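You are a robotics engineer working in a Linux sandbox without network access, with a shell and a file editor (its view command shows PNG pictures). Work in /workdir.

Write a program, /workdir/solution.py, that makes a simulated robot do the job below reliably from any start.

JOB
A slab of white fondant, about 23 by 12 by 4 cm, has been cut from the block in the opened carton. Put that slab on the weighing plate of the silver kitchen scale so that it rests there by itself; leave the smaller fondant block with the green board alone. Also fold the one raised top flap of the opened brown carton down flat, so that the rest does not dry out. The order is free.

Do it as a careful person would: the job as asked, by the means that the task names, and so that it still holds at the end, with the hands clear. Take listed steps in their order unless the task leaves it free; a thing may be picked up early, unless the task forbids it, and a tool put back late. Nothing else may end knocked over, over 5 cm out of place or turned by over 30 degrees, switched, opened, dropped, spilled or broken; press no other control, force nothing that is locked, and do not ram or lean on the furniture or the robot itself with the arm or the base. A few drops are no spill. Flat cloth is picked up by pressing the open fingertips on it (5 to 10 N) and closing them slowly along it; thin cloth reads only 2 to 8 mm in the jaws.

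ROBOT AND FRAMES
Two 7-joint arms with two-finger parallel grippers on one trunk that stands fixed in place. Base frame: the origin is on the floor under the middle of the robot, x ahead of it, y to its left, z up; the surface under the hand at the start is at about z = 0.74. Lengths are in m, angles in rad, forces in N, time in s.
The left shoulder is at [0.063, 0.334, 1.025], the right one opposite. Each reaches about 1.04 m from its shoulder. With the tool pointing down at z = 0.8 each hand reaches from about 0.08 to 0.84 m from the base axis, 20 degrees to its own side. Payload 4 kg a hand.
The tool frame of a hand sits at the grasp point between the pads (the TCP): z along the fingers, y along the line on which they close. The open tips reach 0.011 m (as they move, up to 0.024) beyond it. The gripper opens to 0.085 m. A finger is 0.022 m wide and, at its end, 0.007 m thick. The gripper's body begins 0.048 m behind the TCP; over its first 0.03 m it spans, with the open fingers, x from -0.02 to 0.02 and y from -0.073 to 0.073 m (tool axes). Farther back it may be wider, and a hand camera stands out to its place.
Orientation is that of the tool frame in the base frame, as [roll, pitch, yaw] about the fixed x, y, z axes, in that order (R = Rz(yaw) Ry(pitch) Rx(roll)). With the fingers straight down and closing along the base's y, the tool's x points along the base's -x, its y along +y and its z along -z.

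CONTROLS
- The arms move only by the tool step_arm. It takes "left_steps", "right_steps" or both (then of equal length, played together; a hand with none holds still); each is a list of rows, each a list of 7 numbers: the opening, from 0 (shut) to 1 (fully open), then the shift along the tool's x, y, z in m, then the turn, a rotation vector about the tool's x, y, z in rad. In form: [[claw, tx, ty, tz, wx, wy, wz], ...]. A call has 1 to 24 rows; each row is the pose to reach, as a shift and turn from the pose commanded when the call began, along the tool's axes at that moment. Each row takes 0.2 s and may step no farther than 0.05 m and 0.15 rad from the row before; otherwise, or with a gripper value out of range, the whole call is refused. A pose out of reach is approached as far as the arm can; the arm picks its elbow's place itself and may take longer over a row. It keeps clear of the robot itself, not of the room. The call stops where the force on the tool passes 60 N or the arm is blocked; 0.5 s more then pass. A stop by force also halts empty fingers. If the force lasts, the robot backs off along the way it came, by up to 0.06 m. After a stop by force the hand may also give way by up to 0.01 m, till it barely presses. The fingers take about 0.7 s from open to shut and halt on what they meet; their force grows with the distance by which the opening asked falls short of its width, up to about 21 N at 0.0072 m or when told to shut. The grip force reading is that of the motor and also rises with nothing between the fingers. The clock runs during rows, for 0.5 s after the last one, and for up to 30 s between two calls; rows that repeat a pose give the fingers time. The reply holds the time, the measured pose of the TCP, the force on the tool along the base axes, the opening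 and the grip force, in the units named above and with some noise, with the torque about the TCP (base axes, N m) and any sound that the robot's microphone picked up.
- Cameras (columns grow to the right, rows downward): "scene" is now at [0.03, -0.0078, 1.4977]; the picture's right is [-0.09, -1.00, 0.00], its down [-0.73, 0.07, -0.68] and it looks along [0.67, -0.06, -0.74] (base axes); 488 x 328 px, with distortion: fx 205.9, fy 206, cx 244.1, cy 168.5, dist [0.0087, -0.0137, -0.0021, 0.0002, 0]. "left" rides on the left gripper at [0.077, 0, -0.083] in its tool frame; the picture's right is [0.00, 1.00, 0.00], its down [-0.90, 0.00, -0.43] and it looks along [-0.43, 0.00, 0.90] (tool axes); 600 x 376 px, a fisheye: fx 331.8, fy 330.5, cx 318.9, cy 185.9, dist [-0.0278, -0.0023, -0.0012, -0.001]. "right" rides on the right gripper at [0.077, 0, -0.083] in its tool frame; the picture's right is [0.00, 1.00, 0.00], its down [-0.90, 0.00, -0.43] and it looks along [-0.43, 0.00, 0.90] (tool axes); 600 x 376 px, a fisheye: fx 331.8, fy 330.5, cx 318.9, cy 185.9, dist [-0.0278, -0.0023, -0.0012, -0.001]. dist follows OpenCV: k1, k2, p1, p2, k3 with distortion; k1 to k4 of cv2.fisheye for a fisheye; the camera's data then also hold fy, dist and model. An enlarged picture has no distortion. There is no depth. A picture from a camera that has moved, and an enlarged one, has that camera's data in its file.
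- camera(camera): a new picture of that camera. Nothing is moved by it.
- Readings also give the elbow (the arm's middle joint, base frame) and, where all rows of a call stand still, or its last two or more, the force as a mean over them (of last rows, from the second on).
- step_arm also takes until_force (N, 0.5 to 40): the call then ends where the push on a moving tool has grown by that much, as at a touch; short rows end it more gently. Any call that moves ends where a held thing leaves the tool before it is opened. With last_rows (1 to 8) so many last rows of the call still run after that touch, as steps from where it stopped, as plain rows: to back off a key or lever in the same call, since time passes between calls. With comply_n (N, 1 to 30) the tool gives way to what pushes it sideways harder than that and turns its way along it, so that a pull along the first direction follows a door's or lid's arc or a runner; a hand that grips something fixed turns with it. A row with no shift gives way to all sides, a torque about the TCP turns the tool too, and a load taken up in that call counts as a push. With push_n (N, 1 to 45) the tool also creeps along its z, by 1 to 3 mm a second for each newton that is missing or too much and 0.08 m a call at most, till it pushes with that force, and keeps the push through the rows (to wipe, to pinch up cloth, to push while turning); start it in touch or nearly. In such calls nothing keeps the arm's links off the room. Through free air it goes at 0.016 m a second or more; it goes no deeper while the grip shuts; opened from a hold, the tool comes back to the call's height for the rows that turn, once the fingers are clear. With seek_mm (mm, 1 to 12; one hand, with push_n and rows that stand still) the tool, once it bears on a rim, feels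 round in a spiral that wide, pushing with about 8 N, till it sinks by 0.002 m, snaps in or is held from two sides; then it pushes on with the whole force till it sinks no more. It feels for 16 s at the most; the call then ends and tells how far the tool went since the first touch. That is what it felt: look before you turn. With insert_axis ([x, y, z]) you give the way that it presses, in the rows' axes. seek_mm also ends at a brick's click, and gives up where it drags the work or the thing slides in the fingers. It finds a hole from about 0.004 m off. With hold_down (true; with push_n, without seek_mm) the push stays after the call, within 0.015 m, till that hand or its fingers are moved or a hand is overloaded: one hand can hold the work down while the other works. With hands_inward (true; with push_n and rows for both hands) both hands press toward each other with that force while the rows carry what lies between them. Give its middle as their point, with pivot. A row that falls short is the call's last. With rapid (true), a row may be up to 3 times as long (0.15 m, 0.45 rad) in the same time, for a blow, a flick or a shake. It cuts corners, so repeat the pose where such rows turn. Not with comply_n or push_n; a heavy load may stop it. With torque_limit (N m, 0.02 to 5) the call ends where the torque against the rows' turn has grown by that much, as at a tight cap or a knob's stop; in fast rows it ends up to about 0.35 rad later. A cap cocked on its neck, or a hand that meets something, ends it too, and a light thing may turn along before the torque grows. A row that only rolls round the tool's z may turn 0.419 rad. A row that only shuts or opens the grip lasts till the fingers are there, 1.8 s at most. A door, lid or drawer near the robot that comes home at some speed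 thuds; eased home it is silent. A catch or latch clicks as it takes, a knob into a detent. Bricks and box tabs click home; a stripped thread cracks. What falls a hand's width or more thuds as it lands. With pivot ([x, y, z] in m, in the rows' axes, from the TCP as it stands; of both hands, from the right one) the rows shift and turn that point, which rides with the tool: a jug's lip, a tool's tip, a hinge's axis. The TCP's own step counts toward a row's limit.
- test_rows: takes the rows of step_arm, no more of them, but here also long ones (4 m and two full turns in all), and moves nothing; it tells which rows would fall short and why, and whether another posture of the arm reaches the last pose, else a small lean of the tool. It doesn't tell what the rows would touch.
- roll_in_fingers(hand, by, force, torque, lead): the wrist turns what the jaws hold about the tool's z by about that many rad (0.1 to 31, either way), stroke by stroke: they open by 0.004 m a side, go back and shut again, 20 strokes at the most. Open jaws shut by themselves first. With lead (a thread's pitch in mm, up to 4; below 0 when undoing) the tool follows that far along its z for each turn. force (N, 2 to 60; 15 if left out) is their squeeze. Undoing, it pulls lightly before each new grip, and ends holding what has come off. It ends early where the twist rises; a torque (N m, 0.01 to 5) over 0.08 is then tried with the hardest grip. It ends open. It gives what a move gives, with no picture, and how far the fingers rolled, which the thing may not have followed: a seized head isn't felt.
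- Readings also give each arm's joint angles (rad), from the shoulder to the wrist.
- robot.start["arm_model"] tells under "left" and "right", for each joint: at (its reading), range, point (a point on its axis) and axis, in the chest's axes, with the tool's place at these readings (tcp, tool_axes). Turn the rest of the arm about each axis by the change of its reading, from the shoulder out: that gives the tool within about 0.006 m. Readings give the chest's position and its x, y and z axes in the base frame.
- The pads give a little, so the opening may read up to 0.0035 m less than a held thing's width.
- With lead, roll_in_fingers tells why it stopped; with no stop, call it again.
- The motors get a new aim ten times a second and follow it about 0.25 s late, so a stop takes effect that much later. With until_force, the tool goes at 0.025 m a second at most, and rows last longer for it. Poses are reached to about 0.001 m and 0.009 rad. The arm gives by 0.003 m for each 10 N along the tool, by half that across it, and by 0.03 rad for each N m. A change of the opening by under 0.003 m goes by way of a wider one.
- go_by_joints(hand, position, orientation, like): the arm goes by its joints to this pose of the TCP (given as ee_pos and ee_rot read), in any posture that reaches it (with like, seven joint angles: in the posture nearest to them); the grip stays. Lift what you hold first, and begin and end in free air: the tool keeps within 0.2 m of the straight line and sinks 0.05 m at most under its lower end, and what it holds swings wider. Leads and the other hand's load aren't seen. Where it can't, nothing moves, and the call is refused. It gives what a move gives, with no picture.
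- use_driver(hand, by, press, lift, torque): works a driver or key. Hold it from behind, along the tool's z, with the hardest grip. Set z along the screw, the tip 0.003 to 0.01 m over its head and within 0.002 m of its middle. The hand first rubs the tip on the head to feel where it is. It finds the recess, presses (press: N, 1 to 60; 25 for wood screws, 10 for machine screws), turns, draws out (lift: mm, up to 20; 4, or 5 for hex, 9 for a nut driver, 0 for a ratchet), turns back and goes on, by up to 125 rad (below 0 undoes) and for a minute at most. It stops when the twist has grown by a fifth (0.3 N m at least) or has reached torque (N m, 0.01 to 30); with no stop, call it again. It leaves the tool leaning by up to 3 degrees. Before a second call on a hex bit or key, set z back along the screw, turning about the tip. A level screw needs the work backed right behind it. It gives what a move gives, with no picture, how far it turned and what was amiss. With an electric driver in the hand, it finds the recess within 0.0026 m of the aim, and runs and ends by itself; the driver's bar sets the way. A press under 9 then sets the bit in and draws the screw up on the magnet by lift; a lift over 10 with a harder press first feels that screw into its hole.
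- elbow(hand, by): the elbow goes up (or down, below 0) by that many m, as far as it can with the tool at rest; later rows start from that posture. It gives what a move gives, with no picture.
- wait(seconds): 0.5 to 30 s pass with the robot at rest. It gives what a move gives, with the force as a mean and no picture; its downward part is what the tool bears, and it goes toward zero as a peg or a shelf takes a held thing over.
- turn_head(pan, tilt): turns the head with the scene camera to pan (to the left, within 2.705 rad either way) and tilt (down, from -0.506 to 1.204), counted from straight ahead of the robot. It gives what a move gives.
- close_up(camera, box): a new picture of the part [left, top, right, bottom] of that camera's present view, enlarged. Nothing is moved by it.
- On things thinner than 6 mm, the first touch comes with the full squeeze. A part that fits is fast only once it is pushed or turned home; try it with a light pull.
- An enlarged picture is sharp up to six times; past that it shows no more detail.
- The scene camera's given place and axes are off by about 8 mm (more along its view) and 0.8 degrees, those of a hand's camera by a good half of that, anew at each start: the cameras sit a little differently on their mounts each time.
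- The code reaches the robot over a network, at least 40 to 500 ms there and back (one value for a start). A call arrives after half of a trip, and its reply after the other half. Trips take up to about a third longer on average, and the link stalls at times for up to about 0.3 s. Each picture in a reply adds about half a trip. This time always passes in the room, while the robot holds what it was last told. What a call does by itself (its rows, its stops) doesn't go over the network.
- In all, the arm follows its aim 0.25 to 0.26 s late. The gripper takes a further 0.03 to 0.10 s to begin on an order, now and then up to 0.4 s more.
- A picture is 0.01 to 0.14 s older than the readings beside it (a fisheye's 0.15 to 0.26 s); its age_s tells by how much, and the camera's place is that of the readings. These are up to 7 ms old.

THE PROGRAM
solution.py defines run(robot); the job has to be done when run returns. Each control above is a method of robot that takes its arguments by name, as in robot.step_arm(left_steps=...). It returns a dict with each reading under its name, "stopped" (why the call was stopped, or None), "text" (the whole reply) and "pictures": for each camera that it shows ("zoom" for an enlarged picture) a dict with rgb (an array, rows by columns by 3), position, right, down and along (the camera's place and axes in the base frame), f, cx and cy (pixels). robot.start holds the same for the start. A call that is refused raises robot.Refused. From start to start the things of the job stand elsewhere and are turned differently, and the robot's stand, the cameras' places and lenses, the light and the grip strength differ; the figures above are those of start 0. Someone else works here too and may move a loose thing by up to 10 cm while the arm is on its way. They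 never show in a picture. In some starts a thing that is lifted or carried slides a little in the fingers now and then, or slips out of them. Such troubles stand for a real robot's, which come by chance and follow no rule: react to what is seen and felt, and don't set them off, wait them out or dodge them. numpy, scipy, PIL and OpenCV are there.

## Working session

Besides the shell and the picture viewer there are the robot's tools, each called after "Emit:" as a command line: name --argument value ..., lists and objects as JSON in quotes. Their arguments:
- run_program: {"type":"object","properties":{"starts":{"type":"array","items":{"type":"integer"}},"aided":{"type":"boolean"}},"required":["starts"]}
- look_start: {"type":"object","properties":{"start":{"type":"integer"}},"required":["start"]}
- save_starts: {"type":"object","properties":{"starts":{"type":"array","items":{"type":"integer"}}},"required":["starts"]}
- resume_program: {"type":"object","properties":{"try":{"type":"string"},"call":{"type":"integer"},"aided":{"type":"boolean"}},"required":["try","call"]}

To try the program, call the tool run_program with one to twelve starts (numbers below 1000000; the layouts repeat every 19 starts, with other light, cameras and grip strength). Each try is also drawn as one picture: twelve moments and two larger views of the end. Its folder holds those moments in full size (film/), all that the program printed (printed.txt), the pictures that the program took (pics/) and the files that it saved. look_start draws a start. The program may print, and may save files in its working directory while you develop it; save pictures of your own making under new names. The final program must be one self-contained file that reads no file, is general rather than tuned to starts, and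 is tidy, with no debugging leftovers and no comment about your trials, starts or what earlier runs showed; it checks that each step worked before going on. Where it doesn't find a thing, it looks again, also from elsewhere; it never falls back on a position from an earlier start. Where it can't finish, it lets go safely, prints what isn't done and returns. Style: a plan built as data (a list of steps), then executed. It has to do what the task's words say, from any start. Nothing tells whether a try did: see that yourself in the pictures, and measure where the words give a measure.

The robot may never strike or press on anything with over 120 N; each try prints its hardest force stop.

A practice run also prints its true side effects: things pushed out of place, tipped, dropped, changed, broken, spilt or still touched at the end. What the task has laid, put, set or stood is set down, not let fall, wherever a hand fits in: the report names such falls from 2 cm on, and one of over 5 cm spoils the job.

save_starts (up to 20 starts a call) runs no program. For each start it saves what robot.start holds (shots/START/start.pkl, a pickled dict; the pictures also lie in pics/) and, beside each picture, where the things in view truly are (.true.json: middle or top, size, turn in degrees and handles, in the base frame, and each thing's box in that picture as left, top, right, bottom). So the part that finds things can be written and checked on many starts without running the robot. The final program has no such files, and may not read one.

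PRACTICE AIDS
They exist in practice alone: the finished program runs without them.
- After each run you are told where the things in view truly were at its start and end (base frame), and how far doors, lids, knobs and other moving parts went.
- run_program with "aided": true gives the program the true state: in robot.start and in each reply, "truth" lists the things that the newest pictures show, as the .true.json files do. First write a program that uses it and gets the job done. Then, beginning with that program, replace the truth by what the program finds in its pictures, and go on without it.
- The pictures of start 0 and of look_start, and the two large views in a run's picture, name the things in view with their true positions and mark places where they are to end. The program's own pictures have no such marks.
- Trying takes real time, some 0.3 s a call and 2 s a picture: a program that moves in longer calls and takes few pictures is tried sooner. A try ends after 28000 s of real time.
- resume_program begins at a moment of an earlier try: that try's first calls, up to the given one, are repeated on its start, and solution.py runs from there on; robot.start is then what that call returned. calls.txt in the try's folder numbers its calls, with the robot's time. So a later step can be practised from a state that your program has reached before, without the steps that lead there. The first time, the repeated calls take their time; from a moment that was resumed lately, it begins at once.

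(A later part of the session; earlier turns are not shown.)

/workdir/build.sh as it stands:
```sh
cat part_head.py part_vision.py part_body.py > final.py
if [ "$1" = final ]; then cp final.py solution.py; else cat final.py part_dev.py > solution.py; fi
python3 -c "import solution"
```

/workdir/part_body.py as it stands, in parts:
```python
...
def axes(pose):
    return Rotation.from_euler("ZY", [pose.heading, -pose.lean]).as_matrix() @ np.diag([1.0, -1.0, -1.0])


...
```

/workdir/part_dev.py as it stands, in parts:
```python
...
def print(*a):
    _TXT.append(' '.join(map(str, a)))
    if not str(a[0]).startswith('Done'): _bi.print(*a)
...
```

Emit:
run_program --starts '[300,301,302,303,304,305,306,307,308,309]'

```text
start 300: the program ran to its end; ended at 161 s after 64 calls; force stops 0; side effects: none; picture: runs/014_start300/film.png
truly, at the start (base frame, m): front end left fondant slab of the opened carton middle [0.555, -0.108, 0.853], turned -123.0 degrees; kitchen scale pan top [0.423, 0.2, 0.758], turned -90.0 degrees; opened carton right flap middle [0.896, -0.229, 1.037], turned to 120.0 degrees (shut 0.0, open 150.0); kitchen scale tare button middle [0.329, 0.145, 0.759], slid to -0.0 (shut 0.0, open 0.002); kitchen scale middle [0.405, 0.2, 0.749], turned -90.0 degrees; opened carton front flap middle [0.788, -0.083, 0.985], turned to -0.0 degrees (shut 0.0, open 150.0)
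truly, at the end (base frame, m): front end left fondant slab of the opened carton middle [0.42, 0.205, 0.871], turned -89.0 degrees; kitchen scale pan top [0.423, 0.2, 0.758], turned -90.0 degrees; opened carton right flap middle [0.891, -0.142, 0.989], turned to -0.0 degrees (shut 0.0, open 150.0); wire bow middle [0.548, 0.5, 0.75], turned -90.0 degrees; taped carton front flap middle [0.854, 0.525, 0.985], turned to -0.0 degrees (shut 0.0, open 150.0); yellow-ended wooden block middle [0.719, -0.522, 0.797], turned -135.0 degrees; bottom wax paper sheet middle [0.612, -0.397, 0.74]; middle wax paper sheet middle [0.613, -0.395, 0.741]; top wax paper sheet middle [0.614, -0.393, 0.741]
truly, parts that move: opened carton right flap turns from 0 (shut) to 150 (open) degrees: 120 at the start, -0 to 120 on the way, -0 at the end; kitchen scale tare button slides from 0 (shut) to 2 (open) mm: -0 at the start, -0 to -0 on the way, -0 at the end; opened carton front flap turns from 0 (shut) to 150 (open) degrees: -0 at the start, -0 to -0 on the way, -0 at the end; taped carton front flap turns from 0 (shut) to 150 (open) degrees: -0 at the start, -0 to -0 on the way, -0 at the end; opened carton left flap turns from 0 (shut) to 150 (open) degrees: -0 at the start, -0 to -0 on the way, -0 at the end; opened carton back flap turns from 0 (shut) to 150 (open) degrees: -0 at the start, -0 to -0 on the way, -0 at the end; opened carton torn flap turns from 0 (shut) to 150 (open) degrees: -0 at the start, -0 to -0 on the way, -0 at the end
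Done: the hands are out of the head camera's view
Done: the carton's flap lies flat
Done: the slab stands on the scale's plate
Done: the carton's flap still lies flat
Done: the hands are clear

start 301: the program ran to its end; ended at 176 s after 65 calls; force stops 0; side effects: none; picture: runs/014_start301/film.png
truly, at the start (base frame, m): front end left fondant slab of the opened carton middle [0.469, -0.022, 0.853], turned 3.0 degrees; kitchen scale pan top [0.65, 0.25, 0.758], turned -90.0 degrees; opened carton right flap middle [0.896, -0.179, 1.037], turned to 120.0 degrees (shut 0.0, open 150.0)
truly, at the end (base frame, m): front end left fondant slab of the opened carton middle [0.648, 0.248, 0.871], turned -88.0 degrees; kitchen scale pan top [0.65, 0.25, 0.758], turned -90.0 degrees; opened carton right flap middle [0.891, -0.092, 0.989], turned to -0.0 degrees (shut 0.0, open 150.0); wire bow middle [0.548, 0.55, 0.75], turned -90.0 degrees; taped carton front flap middle [0.854, 0.575, 0.985], turned to -0.0 degrees (shut 0.0, open 150.0); yellow-ended wooden block middle [0.719, -0.472, 0.797], turned -135.0 degrees
truly, parts that move: opened carton right flap turns from 0 (shut) to 150 (open) degrees: 120 at the start, -0 to 120 on the way, -0 at the end; taped carton front flap turns from 0 (shut) to 150 (open) degrees: -0 at the start, -0 to -0 on the way, -0 at the end; opened carton front flap turns from 0 (shut) to 150 (open) degrees: -0 at the start, -0 to -0 on the way, -0 at the end; opened carton left flap turns from 0 (shut) to 150 (open) degrees: -0 at the start, -0 to -0 on the way, -0 at the end; opened carton back flap turns from 0 (shut) to 150 (open) degrees: -0 at the start, -0 to -0 on the way, -0 at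 the end; opened carton torn flap turns from 0 (shut) to 150 (open) degrees: -0 at the start, -0 to -0 on the way, -0 at the end; kitchen scale tare button slides from 0 (shut) to 2 (open) mm: -0 at the start, -0 to -0 on the way, -0 at the end; taped carton right flap turns from 0 (shut) to 150 (open) degrees: -0 at the start, -0 to -0 on the way, -0 at the end
Done: the hands are out of the head camera's view
Done: the carton's flap lies flat
Done: the slab stands on the scale's plate
Done: the carton's flap still lies flat
Done: the hands are clear

start 302: the program ran to its end; ended at 137 s after 58 calls; force stops 0; side effects: none; picture: runs/014_start302/film.png
truly, at the start (base frame, m): front end left fondant slab of the opened carton middle [0.399, -0.046, 0.853], turned -141.0 degrees; kitchen scale pan top [0.464, 0.2, 0.758], turned -90.0 degrees; opened carton right flap middle [0.946, -0.229, 1.037], turned to 120.0 degrees (shut 0.0, open 150.0); kitchen scale tare button middle [0.37, 0.145, 0.759], slid to -0.0 (shut 0.0, open 0.002); kitchen scale middle [0.446, 0.2, 0.749], turned -90.0 degrees
truly, at the end (base frame, m): front end left fondant slab of the opened carton middle [0.463, 0.203, 0.871], turned -90.0 degrees; kitchen scale pan top [0.464, 0.2, 0.758], turned -90.0 degrees; opened carton right flap middle [0.941, -0.142, 0.989], turned to -0.0 degrees (shut 0.0, open 150.0); wire bow middle [0.598, 0.5, 0.75], turned -90.0 degrees
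truly, parts that move: opened carton right flap turns from 0 (shut) to 150 (open) degrees: 120 at the start, -0 to 120 on the way, -0 at the end; kitchen scale tare button slides from 0 (shut) to 2 (open) mm: -0 at the start, -0 to -0 on the way, -0 at the end; opened carton front flap turns from 0 (shut) to 150 (open) degrees: -0 at the start, -0 to -0 on the way, -0 at the end; opened carton left flap turns from 0 (shut) to 150 (open) degrees: -0 at the start, -0 to -0 on the way, -0 at the end; opened carton back flap turns from 0 (shut) to 150 (open) degrees: -0 at the start, -0 to -0 on the way, -0 at the end; opened carton torn flap turns from 0 (shut) to 150 (open) degrees: -0 at the start, -0 to -0 on the way, -0 at the end
Done: the hands are out of the head camera's view
Done: the carton's flap lies flat
Done: the slab stands on the scale's plate
Done: the carton's flap still lies flat
Done: the hands are clear

start 303: the program ran to its end; ended at 165 s after 60 calls; force stops 0; side effects: none; picture: runs/014_start303/film.png
truly, at the start (base frame, m): front end left fondant slab of the opened carton middle [0.415, -0.069, 0.853], turned 51.0 degrees; kitchen scale pan top [0.547, 0.2, 0.758], turned -90.0 degrees; opened carton right flap middle [0.896, -0.229, 1.037], turned to 120.0 degrees (shut 0.0, open 150.0); kitchen scale tare button middle [0.453, 0.145, 0.759], slid to -0.0 (shut 0.0, open 0.002); kitchen scale middle [0.529, 0.2, 0.749], turned -90.0 degrees
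truly, at the end (base frame, m): front end left fondant slab of the opened carton middle [0.547, 0.198, 0.871], turned 90.0 degrees; kitchen scale pan top [0.547, 0.2, 0.758], turned -90.0 degrees; opened carton right flap middle [0.891, -0.142, 0.989], turned to -0.0 degrees (shut 0.0, open 150.0); wire bow middle [0.548, 0.5, 0.75], turned -90.0 degrees; taped carton front flap middle [0.854, 0.525, 0.985], turned to -0.0 degrees (shut 0.0, open 150.0); yellow-ended wooden block middle [0.719, -0.522, 0.797], turned -135.0 degrees; bottom wax paper sheet middle [0.612, -0.397, 0.74]; middle wax paper sheet middle [0.613, -0.395, 0.741]; top wax paper sheet middle [0.614, -0.393, 0.741]
truly, parts that move: opened carton right flap turns from 0 (shut) to 150 (open) degrees: 120 at the start, -0 to 120 on the way, -0 at the end; kitchen scale tare button slides from 0 (shut) to 2 (open) mm: -0 at the start, -0 to -0 on the way, -0 at the end; taped carton front flap turns from 0 (shut) to 150 (open) degrees: -0 at the start, -0 to -0 on the way, -0 at the end; opened carton front flap turns from 0 (shut) to 150 (open) degrees: -0 at the start, -0 to -0 on the way, -0 at the end; opened carton left flap turns from 0 (shut) to 150 (open) degrees: -0 at the start, -0 to -0 on the way, -0 at the end; opened carton back flap turns from 0 (shut) to 150 (open) degrees: -0 at the start, -0 to -0 on the way, -0 at the end; opened carton torn flap turns from 0 (shut) to 150 (open) degrees: -0 at the start, -0 to -0 on the way, -0 at the end
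Done: the hands are out of the head camera's view
Done: the carton's flap lies flat
Done: the slab stands on the scale's plate
Done: the carton's flap still lies flat
Done: the hands are clear

start 304: the program ran to its end; ended at 169 s after 72 calls; force stops 0; side effects: none; picture: runs/014_start304/film.png
truly, at the start (base frame, m): front end left fondant slab of the opened carton middle [0.587, -0.06, 0.853], turned -7.0 degrees; kitchen scale pan top [0.492, 0.2, 0.758], turned -90.0 degrees; opened carton right flap middle [0.946, -0.229, 1.037], turned to 120.0 degrees (shut 0.0, open 150.0); kitchen scale tare button middle [0.398, 0.145, 0.759], slid to -0.0 (shut 0.0, open 0.002); kitchen scale middle [0.474, 0.2, 0.749], turned -90.0 degrees
truly, at the end (base frame, m): front end left fondant slab of the opened carton middle [0.495, 0.2, 0.871], turned -89.0 degrees; kitchen scale pan top [0.492, 0.2, 0.758], turned -90.0 degrees; opened carton right flap middle [0.941, -0.142, 0.989], turned to -0.0 degrees (shut 0.0, open 150.0); wire bow middle [0.598, 0.5, 0.75], turned -90.0 degrees
truly, parts that move: opened carton right flap turns from 0 (shut) to 150 (open) degrees: 120 at the start, -0 to 120 on the way, -0 at the end; kitchen scale tare button slides from 0 (shut) to 2 (open) mm: -0 at the start, -0 to -0 on the way, -0 at the end; opened carton front flap turns from 0 (shut) to 150 (open) degrees: -0 at the start, -0 to -0 on the way, -0 at the end; opened carton left flap turns from 0 (shut) to 150 (open) degrees: -0 at the start, -0 to -0 on the way, -0 at the end; opened carton back flap turns from 0 (shut) to 150 (open) degrees: -0 at the start, -0 to -0 on the way, -0 at the end; opened carton torn flap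 turns from 0 (shut) to 150 (open) degrees: -0 at the start, -0 to -0 on the way, -0 at the end
Done: the hands are out of the head camera's view
Done: the carton's flap lies flat
Done: the slab stands on the scale's plate
Done: the carton's flap still lies flat
Done: the hands are clear

start 305: the program ran to its end; ended at 147 s after 60 calls; force stops 0; side effects: none; picture: runs/014_start305/film.png
truly, at the start (base frame, m): front end left fondant slab of the opened carton middle [0.383, -0.118, 0.853], turned -178.0 degrees; kitchen scale pan top [0.376, 0.15, 0.758], turned -90.0 degrees; opened carton right flap middle [0.896, -0.279, 1.037], turned to 120.0 degrees (shut 0.0, open 150.0); kitchen scale tare button middle [0.282, 0.095, 0.759], slid to -0.0 (shut 0.0, open 0.002)
truly, at the end (base frame, m): front end left fondant slab of the opened carton middle [0.374, 0.153, 0.871], turned -90.0 degrees; kitchen scale pan top [0.376, 0.15, 0.758], turned -90.0 degrees; opened carton right flap middle [0.891, -0.192, 0.989], turned to -0.0 degrees (shut 0.0, open 150.0); wire bow middle [0.548, 0.45, 0.75], turned -90.0 degrees; taped carton front flap middle [0.854, 0.475, 0.985], turned to -0.0 degrees (shut 0.0, open 150.0); yellow-ended wooden block middle [0.719, -0.572, 0.797], turned -135.0 degrees; bottom wax paper sheet middle [0.612, -0.447, 0.74]; middle wax paper sheet middle [0.613, -0.445, 0.741]; top wax paper sheet middle [0.614, -0.443, 0.741]
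truly, parts that move: opened carton right flap turns from 0 (shut) to 150 (open) degrees: 120 at the start, -0 to 120 on the way, -0 at the end; kitchen scale tare button slides from 0 (shut) to 2 (open) mm: -0 at the start, -0 to -0 on the way, -0 at the end; taped carton front flap turns from 0 (shut) to 150 (open) degrees: -0 at the start, -0 to -0 on the way, -0 at the end; opened carton front flap turns from 0 (shut) to 150 (open) degrees: -0 at the start, -0 to -0 on the way, -0 at the end; opened carton left flap turns from 0 (shut) to 150 (open) degrees: -0 at the start, -0 to -0 on the way, -0 at the end; opened carton back flap turns from 0 (shut) to 150 (open) degrees: -0 at the start, -0 to -0 on the way, -0 at the end; opened carton torn flap turns from 0 (shut) to 150 (open) degrees: -0 at the start, -0 to -0 on the way, -0 at the end
Done: the hands are out of the head camera's view
Done: the carton's flap lies flat
Done: the slab stands on the scale's plate
Done: the carton's flap still lies flat
Done: the hands are clear

start 306: the program ran to its end; ended at 162 s after 63 calls; force stops 0; side effects: none; picture: runs/014_start306/film.png
truly, at the start (base frame, m): front end left fondant slab of the opened carton middle [0.494, -0.048, 0.853], turned -143.0 degrees; kitchen scale pan top [0.515, 0.25, 0.758], turned -90.0 degrees; opened carton right flap middle [0.896, -0.179, 1.037], turned to 120.0 degrees (shut 0.0, open 150.0); kitchen scale tare button middle [0.421, 0.195, 0.759], slid to -0.0 (shut 0.0, open 0.002); kitchen scale middle [0.497, 0.25, 0.749], turned -90.0 degrees; opened carton front flap middle [0.788, -0.033, 0.985], turned to -0.0 degrees (shut 0.0, open 150.0)
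truly, at the end (base frame, m): front end left fondant slab of the opened carton middle [0.512, 0.249, 0.871], turned -90.0 degrees; kitchen scale pan top [0.515, 0.25, 0.758], turned -90.0 degrees; opened carton right flap middle [0.891, -0.092, 0.989], turned to -0.0 degrees (shut 0.0, open 150.0); wire bow middle [0.548, 0.55, 0.75], turned -90.0 degrees; taped carton front flap middle [0.854, 0.575, 0.985], turned to -0.0 degrees (shut 0.0, open 150.0); yellow-ended wooden block middle [0.719, -0.472, 0.797], turned -135.0 degrees
truly, parts that move: opened carton right flap turns from 0 (shut) to 150 (open) degrees: 120 at the start, -0 to 120 on the way, -0 at the end; kitchen scale tare button slides from 0 (shut) to 2 (open) mm: -0 at the start, -0 to -0 on the way, -0 at the end; opened carton front flap turns from 0 (shut) to 150 (open) degrees: -0 at the start, -0 to -0 on the way, -0 at the end; taped carton front flap turns from 0 (shut) to 150 (open) degrees: -0 at the start, -0 to -0 on the way, -0 at the end; opened carton left flap turns from 0 (shut) to 150 (open) degrees: -0 at the start, -0 to -0 on the way, -0 at the end; opened carton back flap turns from 0 (shut) to 150 (open) degrees: -0 at the start, -0 to -0 on the way, -0 at the end; opened carton torn flap turns from 0 (shut) to 150 (open) degrees: -0 at the start, -0 to -0 on the way, -0 at the end
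Done: the hands are out of the head camera's view
Done: the carton's flap lies flat
Done: the slab stands on the scale's plate
Done: the carton's flap still lies flat
Done: the hands are clear

start 307: the program ran to its end; ended at 142 s after 60 calls; force stops 0; side effects: none; picture: runs/014_start307/film.png
truly, at the start (base frame, m): front end left fondant slab of the opened carton middle [0.424, -0.038, 0.853], turned 35.0 degrees; kitchen scale pan top [0.393, 0.2, 0.758], turned -90.0 degrees; opened carton right flap middle [0.896, -0.229, 1.037], turned to 120.0 degrees (shut 0.0, open 150.0); opened carton front flap middle [0.788, -0.083, 0.985], turned to -0.0 degrees (shut 0.0, open 150.0); kitchen scale tare button middle [0.299, 0.145, 0.759], slid to -0.0 (shut 0.0, open 0.002); kitchen scale middle [0.375, 0.2, 0.749], turned -90.0 degrees
truly, at the end (base frame, m): front end left fondant slab of the opened carton middle [0.39, 0.199, 0.871], turned 91.0 degrees; opened carton right flap middle [0.891, -0.142, 0.989], turned to -0.0 degrees (shut 0.0, open 150.0); wire bow middle [0.548, 0.5, 0.75], turned -90.0 degrees; taped carton front flap middle [0.854, 0.525, 0.985], turned to -0.0 degrees (shut 0.0, open 150.0); yellow-ended wooden block middle [0.719, -0.522, 0.797], turned -135.0 degrees; bottom wax paper sheet middle [0.612, -0.397, 0.74]; middle wax paper sheet middle [0.613, -0.395, 0.741]; top wax paper sheet middle [0.614, -0.393, 0.741]
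truly, parts that move: opened carton right flap turns from 0 (shut) to 150 (open) degrees: 120 at the start, -0 to 120 on the way, -0 at the end; opened carton front flap turns from 0 (shut) to 150 (open) degrees: -0 at the start, -0 to -0 on the way, -0 at the end; kitchen scale tare button slides from 0 (shut) to 2 (open) mm: -0 at the start, -0 to -0 on the way, -0 at the end; taped carton front flap turns from 0 (shut) to 150 (open) degrees: -0 at the start, -0 to -0 on the way, -0 at the end; opened carton left flap turns from 0 (shut) to 150 (open) degrees: -0 at the start, -0 to -0 on the way, -0 at the end; opened carton back flap turns from 0 (shut) to 150 (open) degrees: -0 at the start, -0 to -0 on the way, -0 at the end; opened carton torn flap turns from 0 (shut) to 150 (open) degrees: -0 at the start, -0 to -0 on the way, -0 at the end
Done: the hands are out of the head camera's view
Done: the carton's flap lies flat
Done: the slab stands on the scale's plate
Done: the carton's flap still lies flat
Done: the hands are clear

start 308: the program ran to its end; ended at 198 s after 96 calls; force stops 0; side effects: none; picture: runs/014_start308/film.png
truly, at the start (base frame, m): front end left fondant slab of the opened carton middle [0.593, -0.114, 0.853], turned 78.0 degrees; kitchen scale pan top [0.677, 0.2, 0.758], turned -90.0 degrees; opened carton right flap middle [0.896, -0.229, 1.037], turned to 120.0 degrees (shut 0.0, open 150.0)
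truly, at the end (base frame, m): front end left fondant slab of the opened carton middle [0.678, 0.199, 0.871], turned 90.0 degrees; kitchen scale pan top [0.677, 0.2, 0.758], turned -90.0 degrees; opened carton right flap middle [0.891, -0.142, 0.989], turned to -0.0 degrees (shut 0.0, open 150.0); wire bow middle [0.548, 0.5, 0.75], turned -90.0 degrees; taped carton front flap middle [0.854, 0.525, 0.985], turned to -0.0 degrees (shut 0.0, open 150.0); yellow-ended wooden block middle [0.719, -0.522, 0.797], turned -135.0 degrees; bottom wax paper sheet middle [0.612, -0.397, 0.74]; middle wax paper sheet middle [0.613, -0.395, 0.741]; top wax paper sheet middle [0.614, -0.393, 0.741]
truly, parts that move: opened carton right flap turns from 0 (shut) to 150 (open) degrees: 120 at the start, -0 to 120 on the way, -0 at the end; taped carton front flap turns from 0 (shut) to 150 (open) degrees: -0 at the start, -0 to -0 on the way, -0 at the end; opened carton front flap turns from 0 (shut) to 150 (open) degrees: -0 at the start, -0 to -0 on the way, -0 at the end; opened carton left flap turns from 0 (shut) to 150 (open) degrees: -0 at the start, -0 to -0 on the way, -0 at the end; opened carton back flap turns from 0 (shut) to 150 (open) degrees: -0 at the start, -0 to -0 on the way, -0 at the end; opened carton torn flap turns from 0 (shut) to 150 (open) degrees: -0 at the start, -0 to -0 on the way, -0 at the end; kitchen scale tare button slides from 0 (shut) to 2 (open) mm: -0 at the start, -0 to -0 on the way, -0 at the end; taped carton right flap turns from 0 (shut) to 150 (open) degrees: -0 at the start, -0 to -0 on the way, -0 at the end
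Done: the hands are out of the head camera's view
Done: the carton's flap lies flat
Done: the slab stands on the scale's plate
Done: the carton's flap still lies flat
Done: the hands are clear

start 309: the program ran to its end; ended at 150 s after 64 calls; force stops 0; side effects: none; picture: runs/014_start309/film.png
truly, at the start (base frame, m): front end left fondant slab of the opened carton middle [0.521, -0.093, 0.853], turned 13.0 degrees; kitchen scale pan top [0.394, 0.2, 0.758], turned -90.0 degrees; opened carton right flap middle [0.896, -0.229, 1.037], turned to 120.0 degrees (shut 0.0, open 150.0); kitchen scale tare button middle [0.3, 0.145, 0.759], slid to -0.0 (shut 0.0, open 0.002); kitchen scale middle [0.376, 0.2, 0.749], turned -90.0 degrees; opened carton front flap middle [0.788, -0.083, 0.985], turned to -0.0 degrees (shut 0.0, open 150.0)
truly, at the end (base frame, m): front end left fondant slab of the opened carton middle [0.395, 0.202, 0.871], turned 90.0 degrees; kitchen scale pan top [0.394, 0.2, 0.758], turned -90.0 degrees; opened carton right flap middle [0.891, -0.142, 0.989], turned to -0.0 degrees (shut 0.0, open 150.0); wire bow middle [0.548, 0.5, 0.75], turned -90.0 degrees; taped carton front flap middle [0.854, 0.525, 0.985], turned to -0.0 degrees (shut 0.0, open 150.0); yellow-ended wooden block middle [0.719, -0.522, 0.797], turned -135.0 degrees; bottom wax paper sheet middle [0.612, -0.397, 0.74]; middle wax paper sheet middle [0.613, -0.395, 0.741]; top wax paper sheet middle [0.614, -0.393, 0.741]
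truly, parts that move: opened carton right flap turns from 0 (shut) to 150 (open) degrees: 120 at the start, -0 to 120 on the way, -0 at the end; kitchen scale tare button slides from 0 (shut) to 2 (open) mm: -0 at the start, -0 to -0 on the way, -0 at the end; opened carton front flap turns from 0 (shut) to 150 (open) degrees: -0 at the start, -0 to -0 on the way, -0 at the end; taped carton front flap turns from 0 (shut) to 150 (open) degrees: -0 at the start, -0 to -0 on the way, -0 at the end; opened carton left flap turns from 0 (shut) to 150 (open) degrees: -0 at the start, -0 to -0 on the way, -0 at the end; opened carton back flap turns from 0 (shut) to 150 (open) degrees: -0 at the start, -0 to -0 on the way, -0 at the end; opened carton torn flap turns from 0 (shut) to 150 (open) degrees: -0 at the start, -0 to -0 on the way, -0 at the end
Done: the hands are out of the head camera's view
Done: the carton's flap lies flat
Done: the slab stands on the scale's plate
Done: the carton's flap still lies flat
Done: the hands are clear
```

View /workdir/runs/014_start308/film.png

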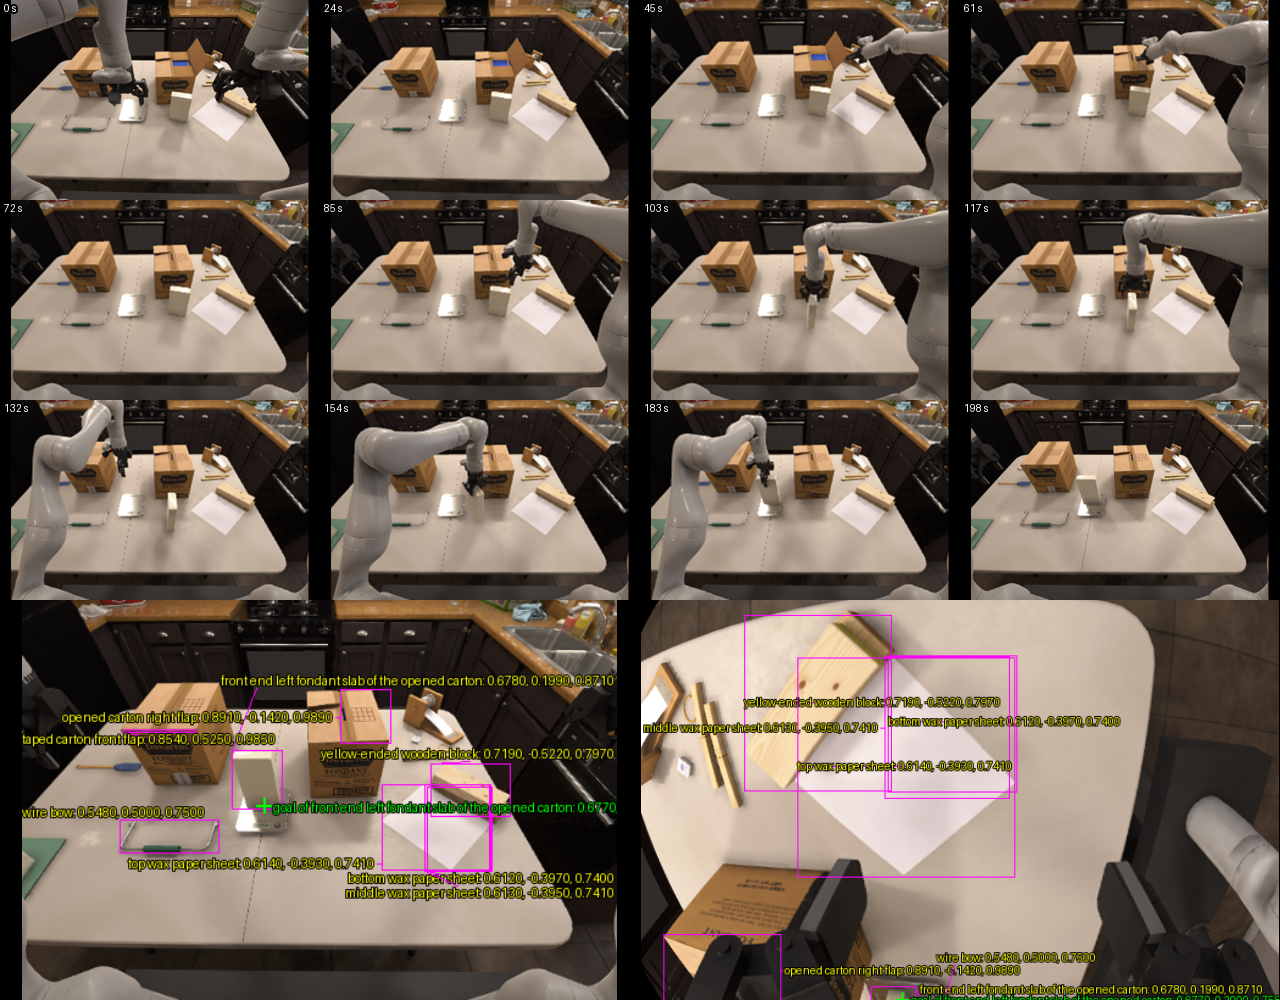

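```bash
cd /workdir && cat runs/014_start308/calls.txt | tr '\n' ';' | sed 's/ s / /g'; echo; sed -n 497,500p solution.py
```

```text
1 12.1 go_by_joints;2 23.5 go_by_joints;3 24.6 turn_head;4 24.7 camera;5 24.8 close_up;6 26.2 close_up;7 26.8 close_up;8 32.4 step_arm;9 32.6 camera;10 34.7 step_arm;11 37.0 step_arm;12 44.9 step_arm;13 53.7 step_arm;14 55.3 step_arm;15 60.7 step_arm;16 61.8 step_arm;17 65.4 step_arm;18 67.0 step_arm;19 72.2 go_by_joints;20 72.2 close_up;21 72.9 close_up;22 75.7 close_up;23 76.2 close_up;24 78.6 close_up;25 84.8 step_arm;26 86.4 step_arm;27 86.5 camera;28 90.9 step_arm;29 91.0 camera;30 93.6 step_arm;31 93.7 camera;32 96.5 step_arm;33 97.5 wait;34 97.6 camera;35 98.0 close_up;36 103.2 step_arm;37 104.2 wait;38 104.3 camera;39 104.7 close_up;40 106.5 wait;41 110.1 step_arm;42 111.3 step_arm;43 112.3 wait;44 115.6 step_arm;45 117.4 step_arm;46 119.2 step_arm;47 121.8 go_by_joints;48 121.9 close_up;49 124.5 close_up;50 125.0 close_up;51 125.6 close_up;52 127.6 close_up;53 128.3 close_up;54 132.0 step_arm;55 132.1 camera;56 136.3 step_arm;57 136.4 camera;58 140.9 step_arm;59 141.0 camera;60 143.6 step_arm;61 143.9 camera;62 146.7 step_arm;63 147.7 wait;64 147.8 camera;65 148.1 close_up;66 153.7 step_arm;67 154.8 wait;68 154.8 camera;69 155.2 close_up;70 160.6 step_arm;71 161.7 wait;72 161.8 camera;73 162.2 close_up;74 168.4 step_arm;75 169.5 wait;76 169.6 camera;77 169.9 close_up;78 171.7 wait;79 174.3 step_arm;80 175.5 step_arm;81 176.6 wait;82 177.3 step_arm;83 178.4 wait;84 179.2 step_arm;85 180.3 wait;86 183.1 step_arm;87 185.1 step_arm;88 187.1 step_arm;89 189.7 go_by_joints;90 189.8 close_up;91 192.6 close_up;92 193.1 close_up;93 193.7 close_up;94 196.3 close_up;95 196.8 close_up;96 197.5 close_up;
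        orientation = Rotation.from_matrix(axes(goal)).as_euler("xyz")
        try:
            self.reading = self.robot.go_by_joints(hand=hand, position=goal.p.tolist(), orientation=orientation.tolist(),
                                                   like=[float(angle) for angle in posture(hand, goal)])
```

```bash
cd /workdir && python3 - <<'E'
s=open('part_body.py').read()
old='''        orientation = Rotation.from_matrix(axes(goal)).as_euler("xyz")
        try:
            self.reading = self.robot.go_by_joints(hand=hand, position=goal.p.tolist(), orientation=orientation.tolist(),
'''
new='''        orientation = Rotation.from_matrix(axes(goal)).as_euler("xyz").tolist()
        try:
            self.reading = self.robot.go_by_joints(hand=hand, position=goal.p.tolist(), orientation=orientation,
'''
assert old in s
open('part_body.py','w').write(s.replace(old,new))
E
sh build.sh final && cmp final.py solution.py && awk 'length>120' solution.py; python3 - <<'E'
import ast,re
src=open('/workdir/solution.py').read()
t=ast.parse(src)
names=[n.name for n in ast.walk(t) if isinstance(n,(ast.FunctionDef,ast.ClassDef))]
for n in t.body:
    if isinstance(n,ast.Assign):
        names+=[x.id for tt in n.targets for x in ast.walk(tt) if isinstance(x,ast.Name)]
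print('used once:',[n for n in set(names) if len(re.findall(r'\b'+n+r'\b',src))<2])
E
```

```text
used once: []
```

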